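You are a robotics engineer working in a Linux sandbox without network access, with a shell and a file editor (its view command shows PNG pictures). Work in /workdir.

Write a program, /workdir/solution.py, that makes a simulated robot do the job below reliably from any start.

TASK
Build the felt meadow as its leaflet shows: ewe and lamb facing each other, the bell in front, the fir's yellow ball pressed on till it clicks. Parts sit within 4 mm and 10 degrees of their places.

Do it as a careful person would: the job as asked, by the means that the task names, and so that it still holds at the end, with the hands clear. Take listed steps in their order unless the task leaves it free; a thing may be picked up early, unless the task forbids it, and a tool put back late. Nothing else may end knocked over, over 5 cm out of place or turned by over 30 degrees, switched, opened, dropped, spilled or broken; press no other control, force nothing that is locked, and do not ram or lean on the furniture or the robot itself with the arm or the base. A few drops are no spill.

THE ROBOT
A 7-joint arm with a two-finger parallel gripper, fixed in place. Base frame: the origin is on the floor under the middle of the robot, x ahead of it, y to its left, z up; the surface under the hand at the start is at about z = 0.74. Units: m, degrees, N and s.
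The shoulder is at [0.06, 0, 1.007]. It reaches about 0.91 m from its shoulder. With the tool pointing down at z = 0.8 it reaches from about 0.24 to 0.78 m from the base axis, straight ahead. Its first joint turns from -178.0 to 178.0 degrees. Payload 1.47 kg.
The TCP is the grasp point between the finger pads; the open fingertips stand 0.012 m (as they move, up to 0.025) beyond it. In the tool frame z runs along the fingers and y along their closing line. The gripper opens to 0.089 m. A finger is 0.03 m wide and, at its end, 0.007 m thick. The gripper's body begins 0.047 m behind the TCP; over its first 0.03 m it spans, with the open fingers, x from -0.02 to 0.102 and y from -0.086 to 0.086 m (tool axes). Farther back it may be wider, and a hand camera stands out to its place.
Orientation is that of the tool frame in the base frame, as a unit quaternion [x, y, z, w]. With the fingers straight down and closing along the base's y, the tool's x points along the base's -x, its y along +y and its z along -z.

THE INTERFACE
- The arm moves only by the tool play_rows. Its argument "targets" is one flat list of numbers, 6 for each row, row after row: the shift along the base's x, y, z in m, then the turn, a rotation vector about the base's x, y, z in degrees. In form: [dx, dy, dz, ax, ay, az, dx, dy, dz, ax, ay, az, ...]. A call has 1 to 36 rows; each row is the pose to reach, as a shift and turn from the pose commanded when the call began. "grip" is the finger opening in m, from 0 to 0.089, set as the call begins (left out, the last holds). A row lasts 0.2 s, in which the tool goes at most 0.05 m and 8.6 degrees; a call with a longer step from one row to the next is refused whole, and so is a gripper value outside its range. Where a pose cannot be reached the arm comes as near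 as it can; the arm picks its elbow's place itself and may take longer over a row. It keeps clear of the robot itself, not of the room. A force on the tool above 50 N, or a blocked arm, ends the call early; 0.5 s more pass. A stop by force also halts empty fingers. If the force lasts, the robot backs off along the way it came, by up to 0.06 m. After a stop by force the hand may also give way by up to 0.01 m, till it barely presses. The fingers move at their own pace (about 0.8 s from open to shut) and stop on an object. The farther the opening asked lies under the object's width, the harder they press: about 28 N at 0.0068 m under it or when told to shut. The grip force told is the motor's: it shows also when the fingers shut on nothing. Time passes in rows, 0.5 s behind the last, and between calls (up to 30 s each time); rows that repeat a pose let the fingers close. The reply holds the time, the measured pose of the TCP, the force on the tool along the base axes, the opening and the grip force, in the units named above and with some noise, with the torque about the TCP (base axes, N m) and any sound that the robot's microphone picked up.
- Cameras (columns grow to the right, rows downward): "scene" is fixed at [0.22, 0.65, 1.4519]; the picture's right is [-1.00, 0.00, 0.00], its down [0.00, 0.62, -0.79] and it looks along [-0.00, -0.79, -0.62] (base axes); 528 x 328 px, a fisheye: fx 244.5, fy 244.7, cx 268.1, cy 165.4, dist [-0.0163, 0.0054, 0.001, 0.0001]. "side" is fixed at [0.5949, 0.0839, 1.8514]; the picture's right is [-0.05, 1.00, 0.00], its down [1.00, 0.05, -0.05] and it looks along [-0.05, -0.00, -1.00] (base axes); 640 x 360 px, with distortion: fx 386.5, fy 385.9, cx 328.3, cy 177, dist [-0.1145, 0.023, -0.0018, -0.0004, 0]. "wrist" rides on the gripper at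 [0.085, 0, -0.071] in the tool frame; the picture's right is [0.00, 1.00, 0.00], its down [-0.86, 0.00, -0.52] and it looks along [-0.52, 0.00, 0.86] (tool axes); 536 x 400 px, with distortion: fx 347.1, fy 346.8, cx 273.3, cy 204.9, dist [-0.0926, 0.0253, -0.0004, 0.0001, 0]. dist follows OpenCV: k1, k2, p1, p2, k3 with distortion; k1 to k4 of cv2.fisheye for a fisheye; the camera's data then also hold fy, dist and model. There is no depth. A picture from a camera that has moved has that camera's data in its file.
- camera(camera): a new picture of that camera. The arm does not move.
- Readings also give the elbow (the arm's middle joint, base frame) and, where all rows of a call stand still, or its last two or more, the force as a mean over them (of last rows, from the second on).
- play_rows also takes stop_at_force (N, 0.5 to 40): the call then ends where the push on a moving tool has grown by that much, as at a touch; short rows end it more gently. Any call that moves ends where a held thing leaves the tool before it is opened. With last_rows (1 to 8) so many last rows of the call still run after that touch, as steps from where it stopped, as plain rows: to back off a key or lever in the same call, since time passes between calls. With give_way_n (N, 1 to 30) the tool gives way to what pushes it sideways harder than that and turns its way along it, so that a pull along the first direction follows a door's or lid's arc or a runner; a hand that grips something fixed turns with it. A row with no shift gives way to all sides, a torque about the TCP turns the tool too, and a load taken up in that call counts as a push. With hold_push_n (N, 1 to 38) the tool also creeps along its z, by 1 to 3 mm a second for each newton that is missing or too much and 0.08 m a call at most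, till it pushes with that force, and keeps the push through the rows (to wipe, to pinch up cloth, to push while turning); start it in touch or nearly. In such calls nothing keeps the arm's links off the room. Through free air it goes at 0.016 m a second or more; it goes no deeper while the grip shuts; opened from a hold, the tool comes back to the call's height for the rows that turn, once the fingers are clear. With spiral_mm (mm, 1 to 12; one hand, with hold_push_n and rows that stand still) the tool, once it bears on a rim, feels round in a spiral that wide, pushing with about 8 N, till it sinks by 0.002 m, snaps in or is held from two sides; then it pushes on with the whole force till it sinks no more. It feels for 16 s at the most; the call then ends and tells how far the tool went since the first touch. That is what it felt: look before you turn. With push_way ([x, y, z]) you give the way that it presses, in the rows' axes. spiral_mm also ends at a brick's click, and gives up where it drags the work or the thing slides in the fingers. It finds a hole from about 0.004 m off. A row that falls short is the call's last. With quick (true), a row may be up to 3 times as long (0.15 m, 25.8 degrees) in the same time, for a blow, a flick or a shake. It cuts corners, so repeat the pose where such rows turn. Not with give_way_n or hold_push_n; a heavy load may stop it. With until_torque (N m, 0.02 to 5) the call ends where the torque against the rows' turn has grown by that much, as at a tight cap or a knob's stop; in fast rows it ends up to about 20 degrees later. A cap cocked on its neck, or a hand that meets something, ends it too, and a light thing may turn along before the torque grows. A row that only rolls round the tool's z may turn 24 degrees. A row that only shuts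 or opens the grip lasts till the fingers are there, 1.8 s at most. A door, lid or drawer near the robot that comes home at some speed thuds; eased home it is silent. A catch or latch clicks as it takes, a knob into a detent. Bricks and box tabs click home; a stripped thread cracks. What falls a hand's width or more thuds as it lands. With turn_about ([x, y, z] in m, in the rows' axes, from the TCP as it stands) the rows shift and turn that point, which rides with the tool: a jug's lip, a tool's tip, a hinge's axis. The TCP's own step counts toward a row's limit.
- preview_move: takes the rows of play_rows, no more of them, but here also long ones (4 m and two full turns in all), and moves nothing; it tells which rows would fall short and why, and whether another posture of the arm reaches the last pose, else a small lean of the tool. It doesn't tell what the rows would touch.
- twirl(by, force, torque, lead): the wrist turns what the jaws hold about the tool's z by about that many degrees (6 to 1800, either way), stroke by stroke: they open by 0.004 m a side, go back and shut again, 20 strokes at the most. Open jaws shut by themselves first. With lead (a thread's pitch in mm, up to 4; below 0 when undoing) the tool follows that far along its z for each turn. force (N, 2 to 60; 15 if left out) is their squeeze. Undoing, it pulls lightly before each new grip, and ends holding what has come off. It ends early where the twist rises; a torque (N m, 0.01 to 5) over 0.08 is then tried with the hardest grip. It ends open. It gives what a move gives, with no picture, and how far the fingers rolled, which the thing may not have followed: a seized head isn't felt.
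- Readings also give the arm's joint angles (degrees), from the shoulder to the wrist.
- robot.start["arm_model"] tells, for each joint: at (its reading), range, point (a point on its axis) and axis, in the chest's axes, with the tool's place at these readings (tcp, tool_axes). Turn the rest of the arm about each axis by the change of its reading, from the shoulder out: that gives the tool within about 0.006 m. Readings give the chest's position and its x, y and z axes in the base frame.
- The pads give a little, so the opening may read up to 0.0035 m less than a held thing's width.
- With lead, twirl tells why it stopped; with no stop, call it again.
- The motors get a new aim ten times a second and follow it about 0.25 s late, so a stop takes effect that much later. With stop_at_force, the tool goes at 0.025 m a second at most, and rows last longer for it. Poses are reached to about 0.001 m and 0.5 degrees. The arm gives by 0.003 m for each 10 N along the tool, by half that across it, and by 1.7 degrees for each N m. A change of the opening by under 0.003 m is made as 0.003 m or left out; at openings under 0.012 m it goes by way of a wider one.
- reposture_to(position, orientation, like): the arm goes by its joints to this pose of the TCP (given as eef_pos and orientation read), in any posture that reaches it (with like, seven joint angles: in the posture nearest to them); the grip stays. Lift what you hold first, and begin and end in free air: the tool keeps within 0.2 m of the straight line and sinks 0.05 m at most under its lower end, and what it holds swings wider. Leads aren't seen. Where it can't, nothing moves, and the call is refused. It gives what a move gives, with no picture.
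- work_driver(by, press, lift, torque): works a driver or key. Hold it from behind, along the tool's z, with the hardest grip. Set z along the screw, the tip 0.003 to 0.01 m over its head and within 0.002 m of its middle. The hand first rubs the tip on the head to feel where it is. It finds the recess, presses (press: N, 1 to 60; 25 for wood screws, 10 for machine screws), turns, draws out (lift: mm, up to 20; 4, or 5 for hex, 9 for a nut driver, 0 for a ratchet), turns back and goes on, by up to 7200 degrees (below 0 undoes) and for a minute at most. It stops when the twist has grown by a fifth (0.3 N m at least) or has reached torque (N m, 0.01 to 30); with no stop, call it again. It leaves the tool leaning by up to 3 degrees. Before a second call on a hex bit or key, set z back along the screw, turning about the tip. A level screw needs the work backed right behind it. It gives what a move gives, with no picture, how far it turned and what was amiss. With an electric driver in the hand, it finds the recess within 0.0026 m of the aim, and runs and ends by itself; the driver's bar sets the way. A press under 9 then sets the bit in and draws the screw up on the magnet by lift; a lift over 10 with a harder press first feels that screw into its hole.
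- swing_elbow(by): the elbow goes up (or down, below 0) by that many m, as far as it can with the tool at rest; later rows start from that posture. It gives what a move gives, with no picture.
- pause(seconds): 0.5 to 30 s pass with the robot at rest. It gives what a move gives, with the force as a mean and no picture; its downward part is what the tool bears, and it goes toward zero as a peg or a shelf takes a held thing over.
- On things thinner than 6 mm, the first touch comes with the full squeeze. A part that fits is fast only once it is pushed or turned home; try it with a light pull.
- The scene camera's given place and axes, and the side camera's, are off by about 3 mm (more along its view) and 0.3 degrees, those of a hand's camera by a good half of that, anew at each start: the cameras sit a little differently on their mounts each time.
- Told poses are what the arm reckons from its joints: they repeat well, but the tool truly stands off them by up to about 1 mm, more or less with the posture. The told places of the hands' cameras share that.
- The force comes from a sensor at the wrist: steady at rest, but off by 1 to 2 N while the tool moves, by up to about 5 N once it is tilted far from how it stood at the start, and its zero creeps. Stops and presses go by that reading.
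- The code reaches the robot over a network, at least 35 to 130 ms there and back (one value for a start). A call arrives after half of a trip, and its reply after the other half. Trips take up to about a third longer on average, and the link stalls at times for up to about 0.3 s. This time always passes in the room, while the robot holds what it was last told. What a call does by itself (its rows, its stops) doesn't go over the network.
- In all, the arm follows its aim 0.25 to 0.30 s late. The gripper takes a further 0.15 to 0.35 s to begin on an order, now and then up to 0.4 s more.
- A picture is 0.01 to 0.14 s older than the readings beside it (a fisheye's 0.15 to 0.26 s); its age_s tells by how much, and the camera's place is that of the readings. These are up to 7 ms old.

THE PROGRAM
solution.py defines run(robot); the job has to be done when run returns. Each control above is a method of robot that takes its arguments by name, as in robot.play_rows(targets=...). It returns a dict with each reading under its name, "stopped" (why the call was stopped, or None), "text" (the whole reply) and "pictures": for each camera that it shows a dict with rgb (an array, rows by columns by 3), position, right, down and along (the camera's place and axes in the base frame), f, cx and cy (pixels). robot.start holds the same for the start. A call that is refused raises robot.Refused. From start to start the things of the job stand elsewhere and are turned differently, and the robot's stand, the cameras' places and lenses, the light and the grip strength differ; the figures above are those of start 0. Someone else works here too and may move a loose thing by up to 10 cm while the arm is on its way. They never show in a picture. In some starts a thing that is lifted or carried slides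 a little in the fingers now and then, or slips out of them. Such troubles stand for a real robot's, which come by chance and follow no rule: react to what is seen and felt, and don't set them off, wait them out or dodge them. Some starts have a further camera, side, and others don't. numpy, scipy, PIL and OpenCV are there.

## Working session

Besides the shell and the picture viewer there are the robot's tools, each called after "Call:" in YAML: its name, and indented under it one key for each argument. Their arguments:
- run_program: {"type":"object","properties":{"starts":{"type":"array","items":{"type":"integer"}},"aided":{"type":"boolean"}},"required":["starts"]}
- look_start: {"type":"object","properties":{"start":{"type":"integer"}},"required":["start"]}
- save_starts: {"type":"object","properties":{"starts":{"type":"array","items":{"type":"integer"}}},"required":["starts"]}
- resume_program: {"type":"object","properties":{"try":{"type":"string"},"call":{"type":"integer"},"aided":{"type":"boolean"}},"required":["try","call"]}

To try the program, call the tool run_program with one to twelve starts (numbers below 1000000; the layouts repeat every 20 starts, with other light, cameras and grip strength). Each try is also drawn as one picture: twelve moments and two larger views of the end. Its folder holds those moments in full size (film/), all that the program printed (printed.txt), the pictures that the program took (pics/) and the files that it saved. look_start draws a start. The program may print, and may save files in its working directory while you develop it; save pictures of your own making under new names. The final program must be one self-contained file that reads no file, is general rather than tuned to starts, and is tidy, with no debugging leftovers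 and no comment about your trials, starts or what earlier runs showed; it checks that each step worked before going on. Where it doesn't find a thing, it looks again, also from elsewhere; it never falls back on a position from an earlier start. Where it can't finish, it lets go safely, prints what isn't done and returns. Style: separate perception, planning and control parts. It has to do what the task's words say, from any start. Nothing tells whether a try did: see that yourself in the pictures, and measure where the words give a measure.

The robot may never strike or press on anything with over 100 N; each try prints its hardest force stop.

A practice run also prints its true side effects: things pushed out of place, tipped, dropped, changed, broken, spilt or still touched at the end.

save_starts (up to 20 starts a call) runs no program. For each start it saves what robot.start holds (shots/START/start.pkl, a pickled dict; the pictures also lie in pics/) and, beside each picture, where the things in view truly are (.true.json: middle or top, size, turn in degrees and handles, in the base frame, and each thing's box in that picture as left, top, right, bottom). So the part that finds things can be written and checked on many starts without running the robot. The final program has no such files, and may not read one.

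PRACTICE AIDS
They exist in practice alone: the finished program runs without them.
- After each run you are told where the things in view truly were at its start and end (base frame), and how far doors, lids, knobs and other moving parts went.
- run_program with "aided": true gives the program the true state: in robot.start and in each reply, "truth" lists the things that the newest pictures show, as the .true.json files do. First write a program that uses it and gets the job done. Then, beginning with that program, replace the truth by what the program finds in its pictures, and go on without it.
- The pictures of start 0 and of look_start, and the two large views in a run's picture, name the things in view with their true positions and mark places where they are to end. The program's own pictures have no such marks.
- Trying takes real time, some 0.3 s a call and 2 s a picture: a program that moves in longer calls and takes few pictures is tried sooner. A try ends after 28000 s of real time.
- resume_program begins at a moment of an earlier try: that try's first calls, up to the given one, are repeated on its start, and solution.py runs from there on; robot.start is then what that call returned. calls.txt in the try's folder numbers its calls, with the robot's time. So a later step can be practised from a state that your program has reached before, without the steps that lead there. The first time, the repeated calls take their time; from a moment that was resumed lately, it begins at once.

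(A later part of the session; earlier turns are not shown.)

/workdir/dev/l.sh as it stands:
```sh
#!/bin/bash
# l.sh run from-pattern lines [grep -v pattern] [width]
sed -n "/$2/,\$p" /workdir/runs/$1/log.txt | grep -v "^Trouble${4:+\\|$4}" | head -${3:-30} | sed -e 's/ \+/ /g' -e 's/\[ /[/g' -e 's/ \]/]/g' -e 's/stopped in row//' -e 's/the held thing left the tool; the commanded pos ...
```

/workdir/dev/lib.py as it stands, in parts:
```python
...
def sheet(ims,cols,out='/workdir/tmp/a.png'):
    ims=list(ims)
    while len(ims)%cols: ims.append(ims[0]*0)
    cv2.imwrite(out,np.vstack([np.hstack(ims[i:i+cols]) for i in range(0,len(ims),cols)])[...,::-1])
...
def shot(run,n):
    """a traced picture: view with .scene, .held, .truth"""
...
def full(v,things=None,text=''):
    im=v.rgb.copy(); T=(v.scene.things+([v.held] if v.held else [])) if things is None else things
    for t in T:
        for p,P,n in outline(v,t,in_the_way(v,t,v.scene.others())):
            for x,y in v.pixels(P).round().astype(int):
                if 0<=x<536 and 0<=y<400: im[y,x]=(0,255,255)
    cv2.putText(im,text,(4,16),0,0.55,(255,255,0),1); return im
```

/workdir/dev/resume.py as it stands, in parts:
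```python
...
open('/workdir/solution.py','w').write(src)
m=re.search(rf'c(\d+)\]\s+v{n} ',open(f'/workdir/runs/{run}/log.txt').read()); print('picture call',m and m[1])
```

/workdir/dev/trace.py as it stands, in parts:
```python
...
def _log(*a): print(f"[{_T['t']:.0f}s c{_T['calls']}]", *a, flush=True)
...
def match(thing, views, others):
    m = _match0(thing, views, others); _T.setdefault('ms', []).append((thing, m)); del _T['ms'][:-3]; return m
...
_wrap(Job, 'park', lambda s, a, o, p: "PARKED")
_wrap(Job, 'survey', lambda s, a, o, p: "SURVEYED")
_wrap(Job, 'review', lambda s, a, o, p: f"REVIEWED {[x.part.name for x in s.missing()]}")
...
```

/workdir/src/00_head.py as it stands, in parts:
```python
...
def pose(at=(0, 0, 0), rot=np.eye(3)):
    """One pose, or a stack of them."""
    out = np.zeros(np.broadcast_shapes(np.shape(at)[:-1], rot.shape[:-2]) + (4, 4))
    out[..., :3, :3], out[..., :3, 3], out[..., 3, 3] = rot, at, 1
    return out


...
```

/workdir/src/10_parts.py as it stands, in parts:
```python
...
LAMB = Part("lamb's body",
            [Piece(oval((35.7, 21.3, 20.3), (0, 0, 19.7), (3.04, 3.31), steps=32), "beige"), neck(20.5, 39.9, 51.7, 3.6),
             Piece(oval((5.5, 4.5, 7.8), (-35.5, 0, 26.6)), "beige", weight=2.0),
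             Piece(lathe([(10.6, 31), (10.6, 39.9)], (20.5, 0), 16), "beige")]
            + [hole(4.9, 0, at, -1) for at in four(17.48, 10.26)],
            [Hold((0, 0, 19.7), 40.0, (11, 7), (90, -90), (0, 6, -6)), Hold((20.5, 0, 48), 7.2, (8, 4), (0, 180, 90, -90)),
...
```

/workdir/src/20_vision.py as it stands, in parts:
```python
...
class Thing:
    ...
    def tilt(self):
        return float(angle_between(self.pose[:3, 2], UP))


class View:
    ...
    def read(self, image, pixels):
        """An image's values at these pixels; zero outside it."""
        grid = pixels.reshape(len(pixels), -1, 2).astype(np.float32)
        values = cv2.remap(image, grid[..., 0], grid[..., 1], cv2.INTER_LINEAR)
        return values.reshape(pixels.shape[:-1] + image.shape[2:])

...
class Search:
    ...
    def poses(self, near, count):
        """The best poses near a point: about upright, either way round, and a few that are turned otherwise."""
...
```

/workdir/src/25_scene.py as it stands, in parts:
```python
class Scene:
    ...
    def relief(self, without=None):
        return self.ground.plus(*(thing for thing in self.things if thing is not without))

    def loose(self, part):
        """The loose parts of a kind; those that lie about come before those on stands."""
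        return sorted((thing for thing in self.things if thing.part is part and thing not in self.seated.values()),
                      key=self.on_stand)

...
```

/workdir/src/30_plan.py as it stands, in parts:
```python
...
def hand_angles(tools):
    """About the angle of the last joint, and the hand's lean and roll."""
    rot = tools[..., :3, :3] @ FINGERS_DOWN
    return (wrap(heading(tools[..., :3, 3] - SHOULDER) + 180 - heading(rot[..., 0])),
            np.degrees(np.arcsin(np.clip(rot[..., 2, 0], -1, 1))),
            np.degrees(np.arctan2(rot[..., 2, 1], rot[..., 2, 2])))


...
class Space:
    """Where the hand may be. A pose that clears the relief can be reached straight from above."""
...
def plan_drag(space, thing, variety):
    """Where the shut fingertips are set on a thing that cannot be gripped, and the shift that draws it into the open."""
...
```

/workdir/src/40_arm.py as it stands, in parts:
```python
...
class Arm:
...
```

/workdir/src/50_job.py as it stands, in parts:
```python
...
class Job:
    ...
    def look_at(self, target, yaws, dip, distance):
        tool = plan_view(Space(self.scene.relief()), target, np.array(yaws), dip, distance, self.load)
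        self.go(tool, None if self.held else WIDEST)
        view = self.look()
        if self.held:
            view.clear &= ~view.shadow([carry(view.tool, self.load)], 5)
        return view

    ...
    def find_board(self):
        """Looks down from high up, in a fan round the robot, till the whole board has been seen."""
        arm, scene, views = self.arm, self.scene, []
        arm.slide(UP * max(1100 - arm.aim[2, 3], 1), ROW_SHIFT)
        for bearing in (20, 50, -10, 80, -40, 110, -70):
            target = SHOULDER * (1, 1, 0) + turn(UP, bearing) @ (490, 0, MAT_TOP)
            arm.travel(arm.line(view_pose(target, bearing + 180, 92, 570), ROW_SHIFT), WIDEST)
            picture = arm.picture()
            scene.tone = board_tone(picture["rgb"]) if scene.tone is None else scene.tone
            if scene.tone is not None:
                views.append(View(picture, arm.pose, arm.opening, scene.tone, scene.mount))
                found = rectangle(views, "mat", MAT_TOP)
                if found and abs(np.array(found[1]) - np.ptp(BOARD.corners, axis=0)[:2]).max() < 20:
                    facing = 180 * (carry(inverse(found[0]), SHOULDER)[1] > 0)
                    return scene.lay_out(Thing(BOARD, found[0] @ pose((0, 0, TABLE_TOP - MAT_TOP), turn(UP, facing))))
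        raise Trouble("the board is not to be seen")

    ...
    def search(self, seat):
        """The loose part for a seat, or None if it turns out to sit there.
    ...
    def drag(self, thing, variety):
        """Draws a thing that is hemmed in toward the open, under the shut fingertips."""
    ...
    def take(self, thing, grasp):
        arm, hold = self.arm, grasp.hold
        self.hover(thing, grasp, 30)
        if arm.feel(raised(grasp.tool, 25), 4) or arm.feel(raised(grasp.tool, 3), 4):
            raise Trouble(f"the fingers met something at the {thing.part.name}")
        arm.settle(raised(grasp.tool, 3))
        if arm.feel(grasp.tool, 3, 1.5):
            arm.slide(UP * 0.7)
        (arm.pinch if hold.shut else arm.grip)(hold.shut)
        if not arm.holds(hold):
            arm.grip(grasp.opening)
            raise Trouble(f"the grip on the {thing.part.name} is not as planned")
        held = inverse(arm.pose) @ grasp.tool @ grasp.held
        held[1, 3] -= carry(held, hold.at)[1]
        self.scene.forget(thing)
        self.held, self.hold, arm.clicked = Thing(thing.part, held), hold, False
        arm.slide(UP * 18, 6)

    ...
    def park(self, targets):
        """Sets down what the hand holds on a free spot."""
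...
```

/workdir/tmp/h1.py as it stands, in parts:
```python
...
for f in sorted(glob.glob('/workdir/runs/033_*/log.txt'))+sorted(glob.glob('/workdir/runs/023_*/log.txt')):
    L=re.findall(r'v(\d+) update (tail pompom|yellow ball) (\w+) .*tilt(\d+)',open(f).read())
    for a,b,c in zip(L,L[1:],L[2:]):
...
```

Call:
run_program:
  starts: [200,203,206,211]
  aided: true

```text
start 200: the program ran to its end; ended at 2452 s after 1160 calls; force stops 0; side effects: none; picture: runs/042_start200/film.png
truly, at the start (base frame, m): meadow slab middle [0.566, 0.17, 0.761], turned -45.0 degrees; black leg middle [0.346, 0.177, 0.779], turned -45.0 degrees; black leg middle [0.377, 0.146, 0.779], turned -45.0 degrees; black leg middle [0.408, 0.115, 0.779], turned -45.0 degrees; black leg middle [0.439, 0.084, 0.779], turned -45.0 degrees; ewe body middle [0.4, 0.443, 0.785], turned 157.0 degrees; ewe head middle [0.307, 0.394, 0.763], turned -164.0 degrees; bell collar middle [0.4, 0.316, 0.76], turned -35.0 degrees; tail pompom middle [0.37, 0.231, 0.757], turned -113.0 degrees; brown leg middle [0.48, 0.043, 0.774], turned -45.0 degrees; brown leg middle [0.511, 0.012, 0.774], turned -45.0 degrees; brown leg middle [0.542, -0.019, 0.774], turned -45.0 degrees; brown leg middle [0.573, -0.05, 0.774], turned -45.0 degrees; lamb body middle [0.712, -0.209, 0.773], turned -79.0 degrees; lamb head middle [0.221, 0.346, 0.759], turned 1.0 degrees; fir trunk middle [0.672, -0.05, 0.816], turned -45.0 degrees
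truly, at the end (base frame, m): meadow slab middle [0.566, 0.17, 0.761], turned -45.0 degrees; black leg middle [0.523, 0.222, 0.785], turned -56.0 degrees; black leg middle [0.542, 0.241, 0.785], turned 24.0 degrees; ewe body middle [0.516, 0.248, 0.838], turned -45.0 degrees; ewe head middle [0.542, 0.222, 0.877], turned -46.0 degrees; bell collar middle [0.538, 0.226, 0.859], turned -45.0 degrees; tail pompom middle [0.492, 0.272, 0.86], turned -126.0 degrees; brown leg middle [0.567, 0.097, 0.78], turned -85.0 degrees; lamb body middle [0.565, 0.114, 0.818], turned 136.0 degrees; lamb head middle [0.541, 0.137, 0.844], turned 134.0 degrees; fir trunk middle [0.67, 0.115, 0.822], turned -19.0 degrees; largest fir tier middle [0.67, 0.115, 0.805], turned -52.0 degrees; large fir tier middle [0.671, 0.115, 0.825], turned -39.0 degrees; small fir tier middle [0.671, 0.115, 0.845], turned 90.0 degrees; smallest fir tier middle [0.671, 0.115, 0.865], turned 1.0 degrees; felt top ball middle [0.733, 0.134, 0.759], turned 23.0 degrees
truly, parts that move: red buttons drawer slides from 0 (shut) to 129 (open) mm: 0 at the start, 0 to 0 on the way, 0 at the end; red beads drawer slides from 0 (shut) to 129 (open) mm: 0 at the start, 0 to 0 on the way, 0 at the end
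t at the yellow ball
Trouble with the yellow ball: there is no way to get at the yellow ball
Trouble with the yellow ball: there is no way to get at the yellow ball
Trouble with the yellow ball: there is no way to get at the yellow ball
Trouble with the yellow ball: there is no way to get at the yellow ball
Trouble with the yellow ball: there is no way to get at the yellow ball
Trouble with the yellow ball: there is no way to get at the yellow ball
Trouble with the yellow ball: there is no way to get at the yellow ball
Trouble with the yellow ball: there is no way to get at the yellow ball
Stopped: the yellow ball could not be put in its place
Not done: yellow ball
[2452s c1157] END cpu 697

start 203: the program ran to its end; ended at 2301 s after 587 calls; force stops 0; side effects: none; picture: runs/042_start203/film.png
truly, at the start (base frame, m): meadow slab middle [0.456, 0.317, 0.761], turned 140.0 degrees; black leg middle [0.204, 0.319, 0.779], turned -45.0 degrees; black leg middle [0.235, 0.288, 0.779], turned -45.0 degrees; black leg middle [0.267, 0.257, 0.779], turned -45.0 degrees; black leg middle [0.298, 0.226, 0.779], turned -45.0 degrees; ewe body middle [0.257, 0.604, 0.785], turned 141.0 degrees; ewe head middle [0.12, 0.537, 0.759], turned -104.0 degrees; bell collar middle [0.258, 0.457, 0.76], turned -35.0 degrees; tail pompom middle [0.208, 0.45, 0.757], turned 158.0 degrees; brown leg middle [0.339, 0.185, 0.774], turned -45.0 degrees; brown leg middle [0.37, 0.153, 0.774], turned -45.0 degrees; brown leg middle [0.401, 0.122, 0.774], turned -45.0 degrees; brown leg middle [0.432, 0.091, 0.774], turned -45.0 degrees; lamb body middle [0.53, -0.041, 0.775], turned 160.0 degrees; lamb head middle [0.081, 0.45, 0.761], turned -42.0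 degrees; fir trunk middle [0.53, 0.092, 0.816], turned -45.0 degrees
truly, at the end (base frame, m): meadow slab middle [0.461, 0.335, 0.761], turned 142.0 degrees; ewe body middle [0.521, 0.264, 0.838], turned 142.0 degrees; ewe head middle [0.117, 0.541, 0.758], turned -108.0 degrees; bell collar middle [0.258, 0.466, 0.76], turned -33.0 degrees; tail pompom middle [0.208, 0.457, 0.757], turned 160.0 degrees; brown leg middle [0.438, 0.39, 0.78], turned -26.0 degrees; brown leg middle [0.466, 0.369, 0.78], turned -23.0 degrees; brown leg middle [0.451, 0.407, 0.78], turned -39.0 degrees; lamb body middle [0.504, 0.154, 0.767], turned -173.0 degrees; lamb head middle [0.081, 0.452, 0.761], turned -40.0 degrees; fir trunk middle [0.513, 0.105, 0.756], turned 146.0 degrees; largest fir tier middle [0.654, 0.113, 0.759], turned -43.0 degrees; large fir tier middle [0.649, 0.233, 0.759], turned -43.0 degrees; small fir tier middle [0.705, 0.196, 0.759], turned -129.0 degrees; smallest fir tier middle [0.44, 0.189, 0.759], turned -33.0 degrees; felt top ball middle [0.6, 0.054, 0.758], turned -43.0 degrees
ble with the lamb's body: there was no way to grip the lamb's body
Trouble with the lamb's body: the lamb's body is not where it was
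Trouble with the lamb's body: there was no way to grip the lamb's body
Trouble with the lamb's body: there was no way to grip the lamb's body
Trouble with the lamb's body: there was no way to grip the lamb's body
Trouble with the lamb's body: the lamb's body is not where it was
Trouble with the lamb's body: the lamb's body is not where it was
Stopped: the lamb's body could not be put in its place
Not done: lamb's body, tail pompom, collar, ewe's head, lamb's head, trunk, largest tier, large tier, small tier, smallest tier, yellow ball
[2301s c581] END cpu 1475

start 206: the program ran to its end; ended at 1745 s after 989 calls; force stops 0; side effects: none; picture: runs/042_start206/film.png
truly, at the start (base frame, m): meadow slab middle [0.495, 0.311, 0.761], turned -45.0 degrees; black leg middle [0.275, 0.319, 0.779], turned -45.0 degrees; black leg middle [0.306, 0.288, 0.779], turned -45.0 degrees; black leg middle [0.337, 0.257, 0.779], turned -45.0 degrees; black leg middle [0.368, 0.226, 0.779], turned -45.0 degrees; ewe body middle [0.35, 0.555, 0.785], turned -37.0 degrees; ewe head middle [0.179, 0.475, 0.763], turned -14.0 degrees; bell collar middle [0.329, 0.457, 0.76], turned -35.0 degrees; tail pompom middle [0.297, 0.413, 0.757], turned 4.0 degrees; brown leg middle [0.409, 0.185, 0.774], turned -45.0 degrees; brown leg middle [0.44, 0.154, 0.774], turned -45.0 degrees; brown leg middle [0.472, 0.123, 0.774], turned -45.0 degrees; brown leg middle [0.503, 0.091, 0.774], turned -45.0 degrees; lamb body middle [0.594, -0.044, 0.775], turned 156.0 degrees; lamb head middle [0.272, 0.621, 0.757], turned -72.0 degrees; fir trunk middle [0.601, 0.092, 0.816], turned -45.0 degrees
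truly, at the end (base frame, m): meadow slab middle [0.495, 0.311, 0.761], turned -45.0 degrees; black leg middle [0.42, 0.396, 0.785], turned -60.0 degrees; black leg middle [0.439, 0.415, 0.785], turned -72.0 degrees; black leg middle [0.452, 0.363, 0.785], turned 154.0 degrees; black leg middle [0.471, 0.382, 0.785], turned -42.0 degrees; ewe body middle [0.445, 0.389, 0.838], turned -45.0 degrees; ewe head middle [0.471, 0.364, 0.877], turned -44.0 degrees; bell collar middle [0.467, 0.367, 0.859], turned -45.0 degrees; tail pompom middle [0.421, 0.413, 0.86], turned -6.0 degrees; brown leg middle [0.511, 0.253, 0.78], turned -79.0 degrees; brown leg middle [0.486, 0.278, 0.78], turned -56.0 degrees; lamb body middle [0.494, 0.256, 0.818], turned 135.0 degrees; lamb head middle [0.471, 0.28, 0.844], turned 136.0 degrees; fir trunk middle [0.599, 0.257, 0.822], turned -3.0 degrees; largest fir tier middle [0.599, 0.257, 0.805], turned -24.0 degrees; large fir tier middle [0.599, 0.257, 0.825], turned 30.0 degrees
 with the black leg: dropped on purpose
Trouble with the black leg: dropped on purpose
Trouble with the brown leg: dropped on purpose
Trouble with the brown leg: dropped on purpose
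Trouble with the brown leg: the grip on the brown leg is not as planned
Trouble with the brown leg: the brown leg is not where it was
Trouble with the brown leg: dropped on purpose
Trouble with the lamb's body: dropped on purpose
Trouble with the ewe's head: dropped on purpose
Trouble with the trunk: dropped on purpose
Trouble with the trunk: the trunk is not where it was
Trouble with the largest tier: dropped on purpose
Trouble with the small tier: dropped on purpose
The meadow is built.
[1744s c986] END cpu 215

start 211: the program ran to its end; ended at 2339 s after 1252 calls; force stops 0; side effects: none; picture: runs/042_start211/film.png
truly, at the start (base frame, m): meadow slab middle [0.566, 0.382, 0.761], turned -45.0 degrees; black leg middle [0.346, 0.39, 0.779], turned -45.0 degrees; black leg middle [0.377, 0.359, 0.779], turned -45.0 degrees; black leg middle [0.408, 0.327, 0.779], turned -45.0 degrees; black leg middle [0.439, 0.296, 0.779], turned -45.0 degrees; ewe body middle [0.421, 0.626, 0.785], turned -37.0 degrees; ewe head middle [0.235, 0.55, 0.763], turned -40.0 degrees; bell collar middle [0.4, 0.528, 0.76], turned -35.0 degrees; tail pompom middle [0.346, 0.585, 0.757], turned 24.0 degrees; brown leg middle [0.48, 0.255, 0.774], turned -45.0 degrees; brown leg middle [0.511, 0.224, 0.774], turned -45.0 degrees; brown leg middle [0.542, 0.193, 0.774], turned -45.0 degrees; brown leg middle [0.573, 0.162, 0.774], turned -45.0 degrees; lamb body middle [0.644, 0.048, 0.775], turned -2.0 degrees; lamb head middle [0.331, 0.498, 0.761], turned -22.0 degrees; fir trunk middle [0.672, 0.163, 0.816], turned -45.0 degrees
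truly, at the end (base frame, m): meadow slab middle [0.566, 0.382, 0.761], turned -45.0 degrees; black leg middle [0.523, 0.434, 0.785], turned -49.0 degrees; black leg middle [0.491, 0.466, 0.785], turned -45.0 degrees; black leg middle [0.509, 0.486, 0.785], turned -30.0 degrees; black leg middle [0.542, 0.453, 0.785], turned -42.0 degrees; ewe body middle [0.517, 0.46, 0.838], turned -45.0 degrees; ewe head middle [0.542, 0.435, 0.877], turned -44.0 degrees; bell collar middle [0.539, 0.437, 0.859], turned -46.0 degrees; tail pompom middle [0.493, 0.484, 0.86], turned 23.0 degrees; brown leg middle [0.543, 0.334, 0.78], turned -45.0 degrees; brown leg middle [0.557, 0.348, 0.78], turned -15.0 degrees; lamb body middle [0.565, 0.326, 0.818], turned 135.0 degrees; lamb head middle [0.542, 0.35, 0.844], turned 135.0 degrees; fir trunk middle [0.67, 0.327, 0.822], turned -58.0 degrees; largest fir tier middle [0.67, 0.328, 0.805], turned -30.0 degrees; large fir tier middle [0.671, 0.328, 0.825], turned -44.0 degrees
on purpose
Trouble with the lamb's head: dropped on purpose
Trouble with the trunk: dropped on purpose
Trouble with the trunk: there was no way to grip the trunk
Trouble with the trunk: the trunk does not go in
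Trouble with the trunk: the trunk is not where it was
Trouble with the largest tier: dropped on purpose
Trouble with the yellow ball: dropped on purpose
Trouble with the yellow ball: there was no way to grip the yellow ball
Trouble with the yellow ball: there was no way to grip the yellow ball
Trouble with the yellow ball: there was no way to grip the yellow ball
Trouble with the yellow ball: the grip on the yellow ball is not as planned
The meadow is built.
[2339s c1246] END cpu 366
```

```bash
cd /workdir && cat > dev/dl.py <<'E'
# dl.py RUN: one line per dropped seat
import sys,re
for run in sys.argv[1:]:
    print('==',run); line=None
    for l in open(f'/workdir/runs/{run}/log.txt'):
        m=re.match(r'\[(\d+)s c(\d+)\]\s+(.*)',l)
        if not m: continue
        t,c,s=m.groups()
        if s.startswith('DROP'):
            if line: print(line[:420])
            line=f"{t}s c{c} "+re.sub(r' \d+ \d+ \[.*','',s[5:])+':'; t0=int(t); tilt=None
        elif line is None: continue
        elif ' update ' in s: tilt=re.search(r'tilt(\d+)',s)[1]; v=s.split()[0]
        elif s.startswith('TAKE'): line+=f" {v}t{tilt}"+re.search(r' (h\d) ',s)[1]+(('>'+re.search(r'park(\S+)',s)[1]) if 'park' in s else '')
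        elif s.startswith('raise') and 'on purpose' not in s: line+=' !'+('gone' if 'where it was' in s else 'grip' if 'not as planned' in s else 'nogrip' if 'no way to grip' in s else 'noget' if 'get at' in s else 'met' if 'met some' in s else 'notin' if 'not go in' in s else 'unseen' if 'to be seen' in s else re.sub(r' \[.*','',s[6:])[:40])
        elif s.startswith('DRAGGED'): line+=' DRAG'
        elif s.startswith('SURVEYED'): line+=' SURVEY'
        elif s.startswith(('insert','ease')): line+=' i'+s.split()[1][0]+str(len(re.search(r'[TF]\[(.*?)\]',s)[1].split(',')))
        elif ' seated ' in s and ' ok ' in s: print(line[:420],f"OK {int(t)-t0}s"); line=None
    if line: print(line[:420],'UNFINISHED')
E
python dev/dl.py 042_start200 042_start203 042_start206 042_start211
```

```text
== 042_start200
51s c29 black leg: v13t0h0 iT1 OK 44s
114s c73 black leg: v24t0h0 iT1 OK 72s
201s c126 black leg: v30t0h0 iT1 OK 42s
319s c208 brown leg: v45t0h0 iT1 OK 52s
388s c253 brown leg: v55t89h0 iT2 OK 71s
749s c451 collar: v97t0h0 iT1 OK 58s
827s c501 ewe's head: v105t0h0 iT1 OK 55s
931s c561 lamb's head: !gone v117t0h0 iT1 OK 67s
1015s c613 trunk: !gone v125t7h0 iT9 OK 78s
1114s c677 largest tier: v133t27h0>0/24 v135t0h0 iT1 OK 82s
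1257s c764 small tier: v147t0h0 iT1 OK 50s
1384s c840 yellow ball: v170t138h0>60/96 v178t0h0 !stopped in row 3: the held thing left th !stopped in row 3: the held thing left th !noget !noget !noget !noget !noget !noget !noget !noget !noget !noget !noget !noget !noget !the yellow ball could not be put in its  UNFINISHED
== 042_start203
116s c77 black leg: v21t90h1>0/24 v23t0h0 iT1 OK 78s
256s c169 brown leg: v36t89h0 iT2 OK 69s
341s c222 brown leg: v42t1h0 iT1 OK 39s
400s c263 brown leg: v49t90h0 iT2 OK 81s
540s c337 ewe's body: v60t0h0 iT1 OK 46s
617s c384 lamb's body: !the arm falls short !the arm falls short DRAG !nogrip !gone DRAG !nogrip DRAG !nogrip !gone DRAG !nogrip !gone DRAG !nogrip DRAG !nogrip !gone DRAG !nogrip DRAG !nogrip DRAG !nogrip !gone !gone !the lamb's body could not be put in its  UNFINISHED
== 042_start206
97s c49 black leg: v20t2h0 iT1 OK 59s
173s c99 black leg: v30t89h2>89/1 v32t90h0 iT1 OK 111s
303s c171 black leg: v43t0h0 iT3 OK 59s
411s c246 brown leg: v55t0h0 iT2 OK 57s
487s c295 brown leg: v65t89h0>89/1 !grip !gone v70t88h2>88/1 v72t89h0 iT1 OK 263s
766s c398 brown leg: v81t0h0 iT1 OK 55s
882s c466 lamb's body: v93t0h0 SURVEY iT14 OK 103s
1098s c604 ewe's head: v124t48h1>0/24 v126t0h0 iT1 OK 95s
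1279s c709 trunk: !gone v140t10h0 iT1 OK 61s
1362s c761 largest tier: v151t20h0>0/24 v153t0h0 iT1 OK 97s
1525s c851 small tier: v165t25h0>0/24 v167t0h0 iT1 OK 83s
== 042_start211
53s c29 black leg: v13t0h0 iT2 OK 45s
145s c91 black leg: v22t0h0 iT2 OK 45s
270s c176 brown leg: v34t1h0 iT1 OK 43s
504s c323 lamb's body: v67t0h0 iT2 OK 63s
609s c385 tail pompom: v86t0h0 iT1 OK 79s
801s c481 ewe's head: v101t164h1>60/96 v103t48h1>0/24 v105t0h0 iT2 OK 125s
947s c558 lamb's head: v113t47h1>0/24 v115t0h0 iT1 OK 79s
1042s c616 trunk: DRAG !nogrip v130t93h2>0/24 v132t0h0 iF16 iF16 iF16 !notin !gone v139t93h2>0/24 v141t0h0 iT1 OK 438s
1499s c845 largest tier: v149t0h0 iT1 OK 52s
1712s c972 yellow ball: DRAG !nogrip DRAG !nogrip DRAG !nogrip v204t179h0>120/96 !grip v216t125h0>45/96 v222t46h0>0/24 v228t0h0 iT7 OK 577s
```

```bash
cd /workdir && bash dev/l.sh 042_start203 "DROP lamb" 26 "" 170; echo; bash dev/l.sh 042_start200 "DROP yellow" 26 "" 170
```

```text
[617s c384] DROP lambs body 8 22 [137. 3.2 185.1]
[617s c384] raise dropped on purpose [fill, step, put, sight, go]
[648s c393] v67 update lambs body True d[-0.4 0.6 0.7] tilt39 m0.70/0.91/0.84 TRUE[-0. 0.4 0.4] tilt36 yaw0
[664s c395] v68 update lambs body True d[0.2 -0.2 0.3] tilt36 m0.70/0.93/0.78 m0.95/0.93/0.80 TRUE[-0.1 0.3 0.] tilt36 yaw-0
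[685s c397] v69 update lambs body True d[-0.2 -0.3 0.5] tilt36 m0.95/0.93/0.82 m0.99/0.92/0.86 TRUE[0.1 0.6 -0.5] tilt36 yaw0
[705s c399] v70 update lambs body True d[0.1 0.1 -0.1] tilt36 m0.99/0.93/0.85 m0.88/0.90/0.81 TRUE[0. 0.6 -0.4] tilt36 yaw0
[726s c402] raise the arm falls short [step, drag, go, travel]
[729s c403] raise the arm falls short [drag, go, unwind, travel]
[730s c403] UNWOUND
[740s c408] DRAGGED
[740s c408] raise there was no way to grip the lambs body [<module>, run, run, build, fill, step]
[749s c412] raise the lambs body is not where it was [step, approach, update]
[778s c419] v74 update lambs body True d[0.9 0.8 -0.2] tilt108 m0.92/0.91/0.72 TRUE[0.1 -0.1 0.4] tilt104 yaw-1
[807s c421] v75 update lambs body False d[0.1 -0. 1.1] tilt107 m0.92/0.90/0.72 m0.61/0.87/0.59 TRUE[-0.1 -0.1 -1.] tilt104 yaw-0
[841s c423] v76 update lambs body True d[-0.3 -0.5 -1.6] tilt106 m0.61/0.88/0.61 m0.99/0.92/0.82 TRUE[0.2 0.4 0.5] tilt104 yaw-1
[873s c425] v77 update lambs body True d[0. -0. 0.1] tilt106 m0.99/0.91/0.82 m0.96/0.92/0.73 TRUE[0.2 0.5 0.4] tilt104 yaw-1
[915s c431] DRAGGED
[915s c431] raise there was no way to grip the lambs body [<module>, run, run, build, fill, step]
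[942s c435] v78 update lambs body True d[8.5 14.3 0.] tilt106 m1.00/0.93/0.85 TRUE[0.2 0.9 0.2] tilt104 yaw2
[972s c437] v79 update lambs body True d[0.1 0.1 -0.2] tilt104 m1.00/0.92/0.84 m0.99/0.92/0.85 TRUE[-0. 0.7 0.4] tilt104 yaw1
[1004s c439] v80 update lambs body True d[0.1 -0. 0.5] tilt107 m0.99/0.93/0.82 m0.74/0.85/0.60 TRUE[-0. 0.6 0.3] tilt104 yaw1
[1035s c441] v81 update lambs body True d[0. 0. -0.] tilt108 m0.74/0.85/0.62 m0.74/0.85/0.62 TRUE[-0.1 0.6 0.3] tilt104 yaw1
[1076s c447] DRAGGED
[1076s c447] raise there was no way to grip the lambs body [<module>, run, run, build, fill, step]
[1102s c451] v82 update lambs body False d[7.6 19.5 14.8] tilt71 m0.95/0.85/0.47 TRUE[5.3 -3.1 -16.8] tilt104 yaw167
[1129s c453] raise the lambs body is not where it was [step, approach, update]

[1384s c840] DROP yellow ball 1 7 [133.8 56.2 188.1]
[1384s c840] raise dropped on purpose [fill, step, put, sight, go]
[1396s c848] v160 seated yellow ball NONE d[-0.4 -0.3 2.6] r[0.1 -0.2 0.] m1.00/0.12/0.16 
[1399s c850] v161 seated yellow ball NONE d[-0.6 -0.1 2.9] r[0. -0.2 0.] m1.00/0.07/0.16 
[1403s c852] v162 seated yellow ball NONE d[-0.1 0.1 3.8] r[-0.1 -0. 0.] m1.00/0.05/0.16 TRUE[42.1 -104.3 -126.2] tilt138
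[1414s c858] v165 update yellow ball True d[-0.6 -0.1 0.1] tilt135 m1.00/0.90/0.90 TRUE[0.1 0.5 0.1] tilt138
[1433s c869] v170 update yellow ball True d[0.4 -0.2 -0.1] tilt138 m1.00/0.93/0.86 m1.00/0.97/0.92 TRUE[-0.2 0.7 0.2] tilt138
[1449s c880] TAKE yellow ball h0 at[-4. 0. 21.4] ang[-74.7 17.8 -0.] w20.2 gf1.5 park60/96
[1457s c884] PARKED
[1462s c885] UNWOUND
[1465s c888] v171 update yellow ball True d[-0.4 2.1 -2.3] tilt59 m1.00/0.98/0.84 TRUE[-0.5 0.4 -0.7] tilt68
[1484s c899] v176 update yellow ball False d[-0.5 -0.9 0.4] tilt0 m1.00/0.99/0.75 m1.00/0.98/0.86 TRUE[0.1 1.3 -1.1] tilt68
[1488s c902] v177 update yellow ball False d[-0. -0.1 -0.] tilt0 m1.00/0.98/0.87 m1.00/0.98/0.81 TRUE[0.1 1.4 -1.1] tilt68
[1490s c904] v178 update yellow ball False d[0. -0. 0.] tilt0 m1.00/0.98/0.80 m1.00/0.98/0.80 TRUE[0.1 1.4 -1.1] tilt68
[1504s c913] TAKE yellow ball h0 at[0. 0. 18.6] ang[-26.6 7.5 -0.] w20.2 gf1.3 
[1507s c915] v179 held d[-0.4 0.1 0.2] r[0. 0.1 -0.] m0.92/0.58/0.62 
[1507s c915] v179 base d[0.1 -0.2 0.] r[0.1 0. 0.] m0.13/0.96/0.96
[1513s c919] STOP  3: LEFT
[1513s c919] raise  3: LEFT
[1515s c920] HEARD : thud
[1515s c920] STOP  3: LEFT
[1515s c920] raise  3: LEFT
[1526s c928] v180 seated yellow ball NONE d[-0.3 0.4 1.9] r[-0.2 -0.1 -0.] m1.00/0.03/0.14 
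[1529s c930] v181 seated yellow ball NONE d[-0.2 0.1 2.2] r[-0. -0.1 -0.] m1.00/0.02/0.13 
[1533s c932] v182 seated yellow ball NONE d[-0.2 0.2 2.] r[-0.1 -0.1 -0.] m1.00/0.02/0.13 TRUE[63.1 18.9 -126.2] tilt81
[1557s c938] v185 update yellow ball True d[-0.8 -2.2 -0.] tilt0 m1.00/0.99/0.92 
```

View /workdir/runs/042_start203/film.png

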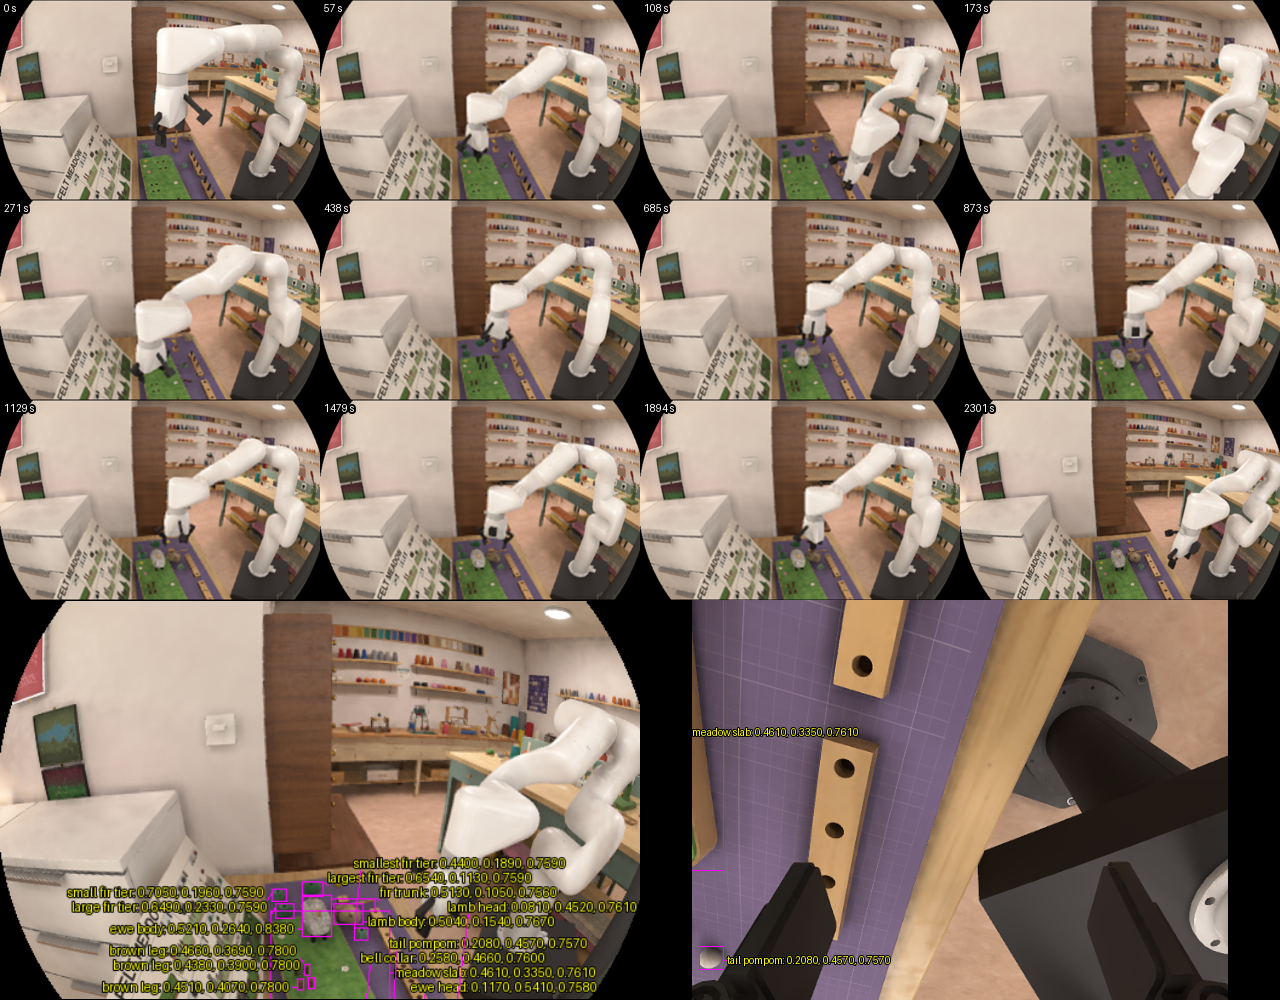

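```bash
cd /workdir && cat > tmp/v.py <<'E'
# v.py cols scale RUN n.. [RUN n..]
exec(open('/workdir/dev/lib.py').read())
ims=[]; sc=float(sys.argv[2])
for a in sys.argv[3:]:
    if '_' in a: run=a; continue
    v=shot(run,int(a)); ims.append(cv2.resize(full(v,None,'v'+a)[::-1,::-1] if 0 else full(v,None,'v'+a),None,fx=sc,fy=sc,interpolation=cv2.INTER_AREA))
sheet(ims,int(sys.argv[1]))
E
python tmp/v.py 3 0.75 042_start203 68 70 76 79 82 042_start200 186; bash dev/l.sh 042_start200 "v185 update" 8 "" 170;  bash dev/l.sh 042_start203 "v82 update" 60 "raise\|DRAGG" 130 | awk 'NR%3==0'
```

```text
[1557s c938] v185 update yellow ball True d[-0.8 -2.2 -0.] tilt0 m1.00/0.99/0.92 
[1592s c948] v190 update yellow ball True d[0.3 3. 1.8] tilt75 m1.00/0.94/0.79 m1.00/0.98/0.92 TRUE[0.2 -0.1 -1.2] tilt81
[1602s c950] v191 update yellow ball True d[0.1 -0.1 -0.] tilt75 m1.00/0.98/0.94 m1.00/0.98/0.86 TRUE[0.2 0. -1.2] tilt81
[1613s c952] v192 update yellow ball True d[0. 0. -0.] tilt75 m1.00/0.97/0.86 m1.00/0.99/0.92 TRUE[0.1 0. -1.2] tilt81
[1613s c952] raise there is no way to get at the yellow ball [step, drag, plan_drag]
[1636s c955] v193 update yellow ball True d[0. 0.2 0.2] tilt74 m1.00/0.98/0.93 
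[1664s c965] v198 update yellow ball True d[-0. -0.1 -0.2] tilt77 m1.00/0.95/0.85 m1.00/0.99/0.90 TRUE[0.2 -0. -1.2] tilt81
[1674s c967] v199 update yellow ball True d[0. 0. -0.] tilt78 m1.00/0.99/0.91 m1.00/0.99/0.92 TRUE[0.2 -0. -1.1] tilt81
[1191s c458] v85 update lambs body False d[2.1 4.4 -3.5] tilt82 m0.79/0.93/0.54 m0.83/0.89/0.48 TRUE[3.2 -11.4 -3.4] tilt104 yaw-1
[1317s c472] v88 update lambs body False d[7.6 8.2 11.1] tilt51 m0.96/0.78/0.42 TRUE[0.8 -0. -18.1] tilt104 yaw-108
[1445s c481] v92 update lambs body False d[0.6 7.1 -1.5] tilt106 m0.82/0.87/0.57 m0.81/0.87/0.54 TRUE[0. -0.1 -0.2] tilt104 yaw-0
[1579s c495] v95 update lambs body False d[14.8 9.2 1.3] tilt109 m0.84/0.85/0.53 TRUE[-0.3 -0.4 -1.] tilt104 yaw0
[1676s c501] v98 update lambs body False d[0. -0. -0.1] tilt104 m0.99/0.93/0.84 m0.82/0.95/0.82 TRUE[0.1 0.3 0.6] tilt104 yaw0
[1834s c518] v102 update lambs body True d[0. 0.2 -0.3] tilt106 m0.99/0.93/0.85 m0.65/0.88/0.65 TRUE[0.1 1.1 0.6] tilt104 yaw1
[1958s c533] v105 update lambs body True d[0.8 3. -4.7] tilt107 m1.00/0.95/0.81 m0.83/0.97/0.76 TRUE[0.3 -0.7 1.7] tilt104 yaw2
[2029s c539] v107 update lambs body False d[0.1 -0. -0.1] tilt105 m0.79/0.85/0.55 m0.79/0.88/0.52 TRUE[0.1 0.2 0.3] tilt104 yaw-0
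[2156s c555] v110 update lambs body True d[0. -0.4 0.7] tilt107 m0.84/0.96/0.81 m0.79/0.85/0.58 TRUE[0.3 0.4 0.5] tilt104 yaw0
[2266s c568] v112 update lambs body False d[6.7 4.4 5.9] tilt38 m0.95/0.76/0.44 TRUE[3.1 2.5 -12.8] tilt104 yaw-120
[2301s c581] END cpu 1475
```

View /workdir/tmp/a.png

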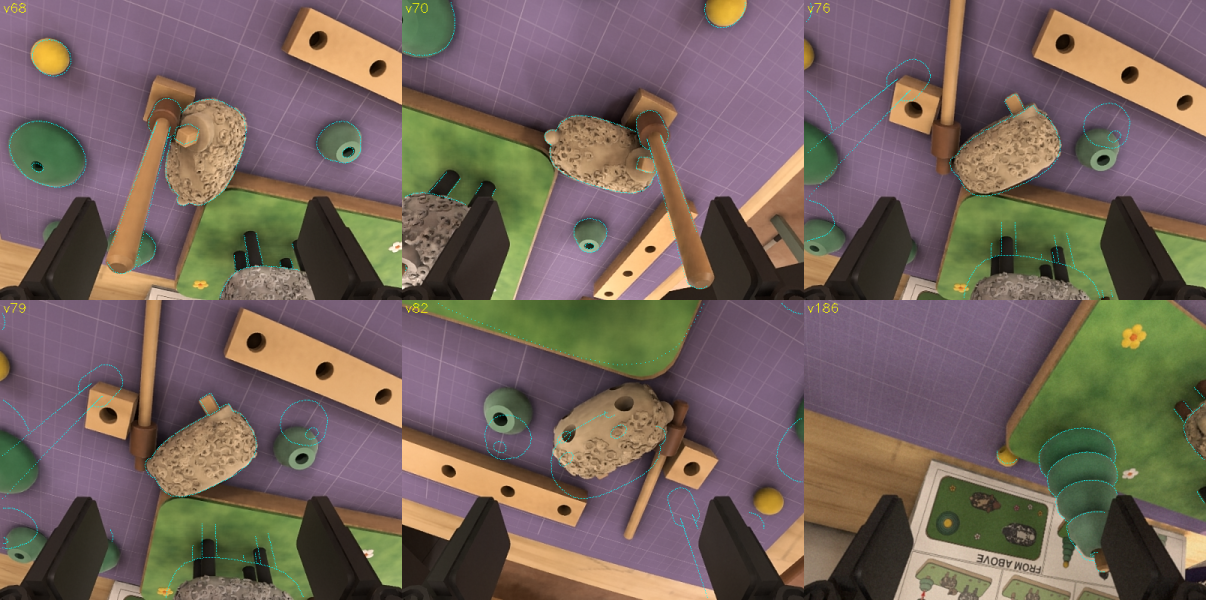

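```bash
cd /workdir && sed -n 399,412p runs/042_start203/calls.txt | cut -c1-260; bash dev/l.sh 042_start211 "DROP trunk" 22 "" 150;  bash dev/l.sh 042_start211 "DROP yellow" 200 "" 130 | grep -A1 DRAGGED -A2 | grep -v "raise\|--"
```

```text
399 685.4 s play_rows
400 685.5 s camera
401 705.2 s play_rows
402 705.3 s camera
403 722.3 s play_rows
404 724.1 s play_rows
405 726.1 s play_rows
406 729.4 s play_rows
407 730.3 s reposture_to
408 733.5 s play_rows
409 735.2 s play_rows
410 736.7 s play_rows
411 739.0 s play_rows
412 740.2 s play_rows
[1042s c616] DROP trunk 2 6 [117.2 60.4 180.]
[1042s c616] raise dropped on purpose [fill, step, put, sight, go]
[1049s c621] v119 seated trunk NONE d[0.1 -0.4 0.3] r[0.3 0.3 0.] m0.89/0.00/0.07 TRUE[82.9 -39.9 -66.5] tilt93
[1052s c623] v120 seated trunk NONE d[-0.2 -0.5 1.2] r[-0. 0.5 0.] m0.89/0.00/0.07 TRUE[82.9 -39.9 -66.5] tilt93
[1056s c625] v121 seated trunk NONE d[0.1 -0.3 1.4] r[-0.5 0.3 -0.] m0.97/0.02/0.09 TRUE[82.9 -39.9 -66.5] tilt93
[1072s c631] v124 update trunk True d[4.4 -2.1 3.6] tilt77 m0.97/0.83/0.82 TRUE[-2.3 0.9 -9.2] tilt93
[1077s c634] v125 update trunk True d[-2.8 0.5 -8.8] tilt92 m0.99/0.84/0.83 m0.86/0.93/0.91 TRUE[0.5 0.5 -0.4] tilt93
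[1100s c638] v126 update trunk True d[-0. 0.6 -0.3] tilt93 m0.89/0.91/0.86 m0.96/0.77/0.77 TRUE[0.5 -0.2 -0.1] tilt93
[1123s c641] v127 update trunk True d[0.1 -0.3 0.] tilt93 m0.97/0.77/0.75 m0.96/0.84/0.86 TRUE[0.5 0.2 -0.1] tilt93
[1149s c646] DRAGGED
[1149s c646] raise there was no way to grip the trunk [<module>, run, run, build, fill, step]
[1165s c650] v128 update trunk True d[0.9 0.2 4.2] tilt97 m1.00/0.82/0.86 TRUE[-0.5 -0. -4.3] tilt93
[1174s c653] v129 update trunk True d[-0.7 0.4 -4.2] tilt93 m1.00/0.85/0.79 m0.86/0.91/0.84 TRUE[0.2 -0.4 -0.1] tilt93
[1198s c657] v130 update trunk True d[-0.1 0.1 0.3] tilt93 m0.86/0.91/0.84 m0.95/0.76/0.81 TRUE[0.2 -0.5 -0.4] tilt93
[1219s c665] TAKE trunk h2 at[11.5 0. 21.] ang[-72.2 32.1 17.8] w18.0 gf28.1 park0/24
[1229s c669] PARKED
[1234s c672] v131 update trunk True d[-1.4 0.3 -2.4] tilt1 m0.89/0.91/0.92 TRUE[1.7 0.4 1.5] tilt1
[1240s c676] v132 update trunk True d[0.3 0.6 1.] tilt0 m0.89/0.90/0.84 m0.87/0.92/0.90 TRUE[1.4 -0.2 0.5] tilt1
[1251s c683] TAKE trunk h0 at[0. 0. 6.7] ang[-29.4 -7.4 0.1] w8.0 gf28.2 
[1254s c685] v133 held d[0.1 0.1 0.6] r[0.1 0.5 -0.] m0.87/0.75/0.80 TRUE[-1.3 0.7 2.5] tilt1
[1254s c685] v133 base d[-0.7 0.8 0.] r[0. 0. 0.] m0.57/0.98/0.64
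[1296s c714] insert False short0.0 T[23.2, 23.0, 22.9, 22.9, 23.1, 23.1, 23.1, 23.1, 22.7, 22.8, 23.0, 23.0, 22.8, 22.7, 22.7, 22.6] ang[-31.6 -7.3 0.
[1818s c1011] DRAGGED
[1824s c1015] v183 update yellow ball True d[-5.8 10.7 0.7] tilt111 m0.97/0.94/0.93 
[1892s c1035] DRAGGED
[1898s c1039] v191 update yellow ball True d[-17.7 11.1 -0.9] tilt167 m0.91/0.87/0.95 
[2006s c1059] DRAGGED
[2013s c1063] v199 update yellow ball True d[-5.1 12.8 8.] tilt177 m1.00/0.86/0.83 
```

```bash
cd /workdir && bash dev/l.sh 042_start211 "v133 held" 22 "" 150 | cut -c1-130; python tmp/v.py 3 0.75 042_start211 133 134 135; cat > tmp/e1.py <<'E'
_r0=Arm._read
def _r(self,reply):
    _r0(self,reply); _log('  rd',self.pose[:3,3],'off',self.aim[:3,3]-self.pose[:3,3],np.array(hand_angles(self.pose)),'F',self.force,np.array(reply['joint angles']))
Arm._read=_r
_p0=Arm.play
def _p(self,poses,opening=None,**k):
    if k or len(poses)<4: return _p0(self,poses,opening,**k)
    for i in range(0,len(poses),4): o=_p0(self,poses[i:i+4],opening if i==0 else None); _log('   aim',self.aim[:3,3],np.array(hand_angles(self.aim)))
    return o
Arm.play=_p
t=scene.loose(LAMB)[0]; tool,sh=plan_drag(Space(scene.relief(t)),t,1); _log(tool[:3,3],np.array(hand_angles(tool)),sh)
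job.drag(t,1); job.look_at(t.middle,[job.ahead],70,250)
E
python dev/resume.py 042_start203 70 tmp/e1.py 5000
```

```text
[1254s c685] v133 held d[0.1 0.1 0.6] r[0.1 0.5 -0.] m0.87/0.75/0.80 TRUE[-1.3 0.7 2.5] tilt1
[1254s c685] v133 base d[-0.7 0.8 0.] r[0. 0. 0.] m0.57/0.98/0.64
[1296s c714] insert False short0.0 T[23.2, 23.0, 22.9, 22.9, 23.1, 23.1, 23.1, 23.1, 22.7, 22.8, 23.0, 23.0, 22.8, 22.7, 22.7, 22.
[1297s c716] v134 held d[-0.2 0.1 0.1] r[0.1 -3.6 0.] m0.86/0.65/0.71 TRUE[-1. 1.1 3.] tilt6
[1297s c716] v134 base d[-0.1 0.5 0.] r[0. 0. 0.2] m0.57/0.98/0.69
[1339s c745] insert False short0.0 T[22.6, 22.5, 22.7, 22.7, 22.6, 22.8, 22.5, 22.5, 22.6, 22.6, 22.5, 22.5, 22.3, 22.2, 22.1, 22.
[1340s c747] v135 held d[-0.2 -0. -1.7] r[0. -1.8 -0.] m0.86/0.57/0.42 TRUE[-2.6 0.3 3.4] tilt8
[1340s c747] v135 base d[0.4 -0.3 0.] r[0. 0. 0.2] m0.56/0.98/0.75
[1383s c777] insert False short0.0 T[23.8, 23.6, 23.6, 23.4, 23.3, 23.1, 23.1, 22.9, 23.1, 23.0, 22.7, 22.6, 22.3, 22.1, 22.2, 21.
[1383s c777] raise the trunk does not go in [run, run, build, fill, step, put]
[1393s c783] PARKED
[1399s c786] v136 update trunk False d[18.5 11. -5.9] tilt22 m1.00/0.80/0.43 TRUE[-18.4 36.9 -52.] tilt93
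[1403s c789] raise the trunk is not where it was [step, approach, update]
[1410s c793] v138 update trunk True d[-3.1 -0.3 -5.3] tilt95 m0.99/0.81/0.83 TRUE[-0.2 -1.1 -1.2] tilt93
[1417s c796] v139 update trunk True d[-0.7 -0.9 -1.] tilt93 m0.99/0.80/0.82 m0.93/0.91/0.91 TRUE[0.5 -0.2 -0.2] tilt93
[1428s c803] TAKE trunk h2 at[8. 0. 19.] ang[-26. 33.2 -0.] w17.6 gf27.6 park0/24
[1437s c807] PARKED
[1444s c810] v140 update trunk True d[0.2 -0.4 -0.4] tilt0 m0.89/0.80/0.83 TRUE[0.8 0.5 -0.5] tilt0
[1448s c813] v141 update trunk True d[-0.2 0. -0.] tilt0 m0.89/0.79/0.83 m0.87/0.82/0.84 TRUE[0.9 0.5 -0.5] tilt0
[1459s c820] TAKE trunk h0 at[4. 0. 6.7] ang[68.7 -7.5 0.] w8.0 gf28.1 
[1462s c822] v142 held d[0. 0. 0.4] r[-0.3 -0.2 0.] m0.87/0.64/0.80 TRUE[-0. -0.2 -0.5] tilt0
[1462s c822] v142 base d[0.7 -0.2 0.] r[-0. 0. -0.2] m0.37/0.97/0.65
picture call 399
```

View /workdir/tmp/a.png

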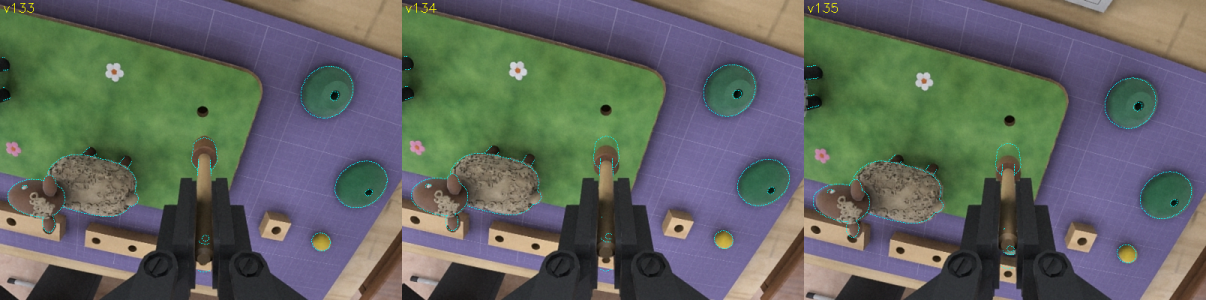

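Call:
resume_program:
  try: "042_start203"
  call: 401
  aided: true

```text
start 203: the program ran to its end; ended at 705 s after 0 calls; force stops 0; side effects: none; picture: runs/043_start203/film.png
truly, at the start (base frame, m): meadow slab middle [0.456, 0.317, 0.761], turned 140.0 degrees; black leg middle [0.204, 0.319, 0.779], turned -45.0 degrees; black leg middle [0.235, 0.288, 0.779], turned -45.0 degrees; black leg middle [0.267, 0.257, 0.779], turned -45.0 degrees; black leg middle [0.298, 0.226, 0.779], turned -45.0 degrees; ewe body middle [0.257, 0.604, 0.785], turned 141.0 degrees; ewe head middle [0.12, 0.537, 0.759], turned -104.0 degrees; bell collar middle [0.258, 0.457, 0.76], turned -35.0 degrees; tail pompom middle [0.208, 0.45, 0.757], turned 158.0 degrees; brown leg middle [0.339, 0.185, 0.774], turned -45.0 degrees; brown leg middle [0.37, 0.153, 0.774], turned -45.0 degrees; brown leg middle [0.401, 0.122, 0.774], turned -45.0 degrees; brown leg middle [0.432, 0.091, 0.774], turned -45.0 degrees; lamb body middle [0.53, -0.041, 0.775], turned 160.0 degrees; lamb head middle [0.081, 0.45, 0.761], turned -42.0 degrees; fir trunk middle [0.53, 0.092, 0.816], turned -45.0 degrees
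truly, at the end (base frame, m): meadow slab middle [0.456, 0.318, 0.761], turned 140.0 degrees; black leg middle [0.539, 0.24, 0.785], turned -85.0 degrees; black leg middle [0.521, 0.219, 0.785], turned -54.0 degrees; ewe body middle [0.513, 0.245, 0.838], turned 140.0 degrees; ewe head middle [0.12, 0.537, 0.759], turned -104.0 degrees; bell collar middle [0.258, 0.457, 0.76], turned -35.0 degrees; tail pompom middle [0.208, 0.45, 0.757], turned 158.0 degrees; brown leg middle [0.436, 0.374, 0.78], turned -29.0 degrees; brown leg middle [0.448, 0.39, 0.78], turned -41.0 degrees; lamb body middle [0.526, 0.127, 0.78], turned -130.0 degrees; lamb head middle [0.081, 0.45, 0.761], turned -42.0 degrees; fir trunk middle [0.531, 0.092, 0.816], turned -50.0 degrees; largest fir tier middle [0.64, 0.088, 0.759], turned -45.0 degrees; large fir tier middle [0.64, 0.209, 0.759], turned -45.0 degrees; small fir tier middle [0.694, 0.17, 0.759], turned -131.0 degrees; smallest fir tier middle [0.429, 0.173, 0.759], turned -35.0 degrees
KeyError: 'wrist'
[705s c0] END cpu 1
```

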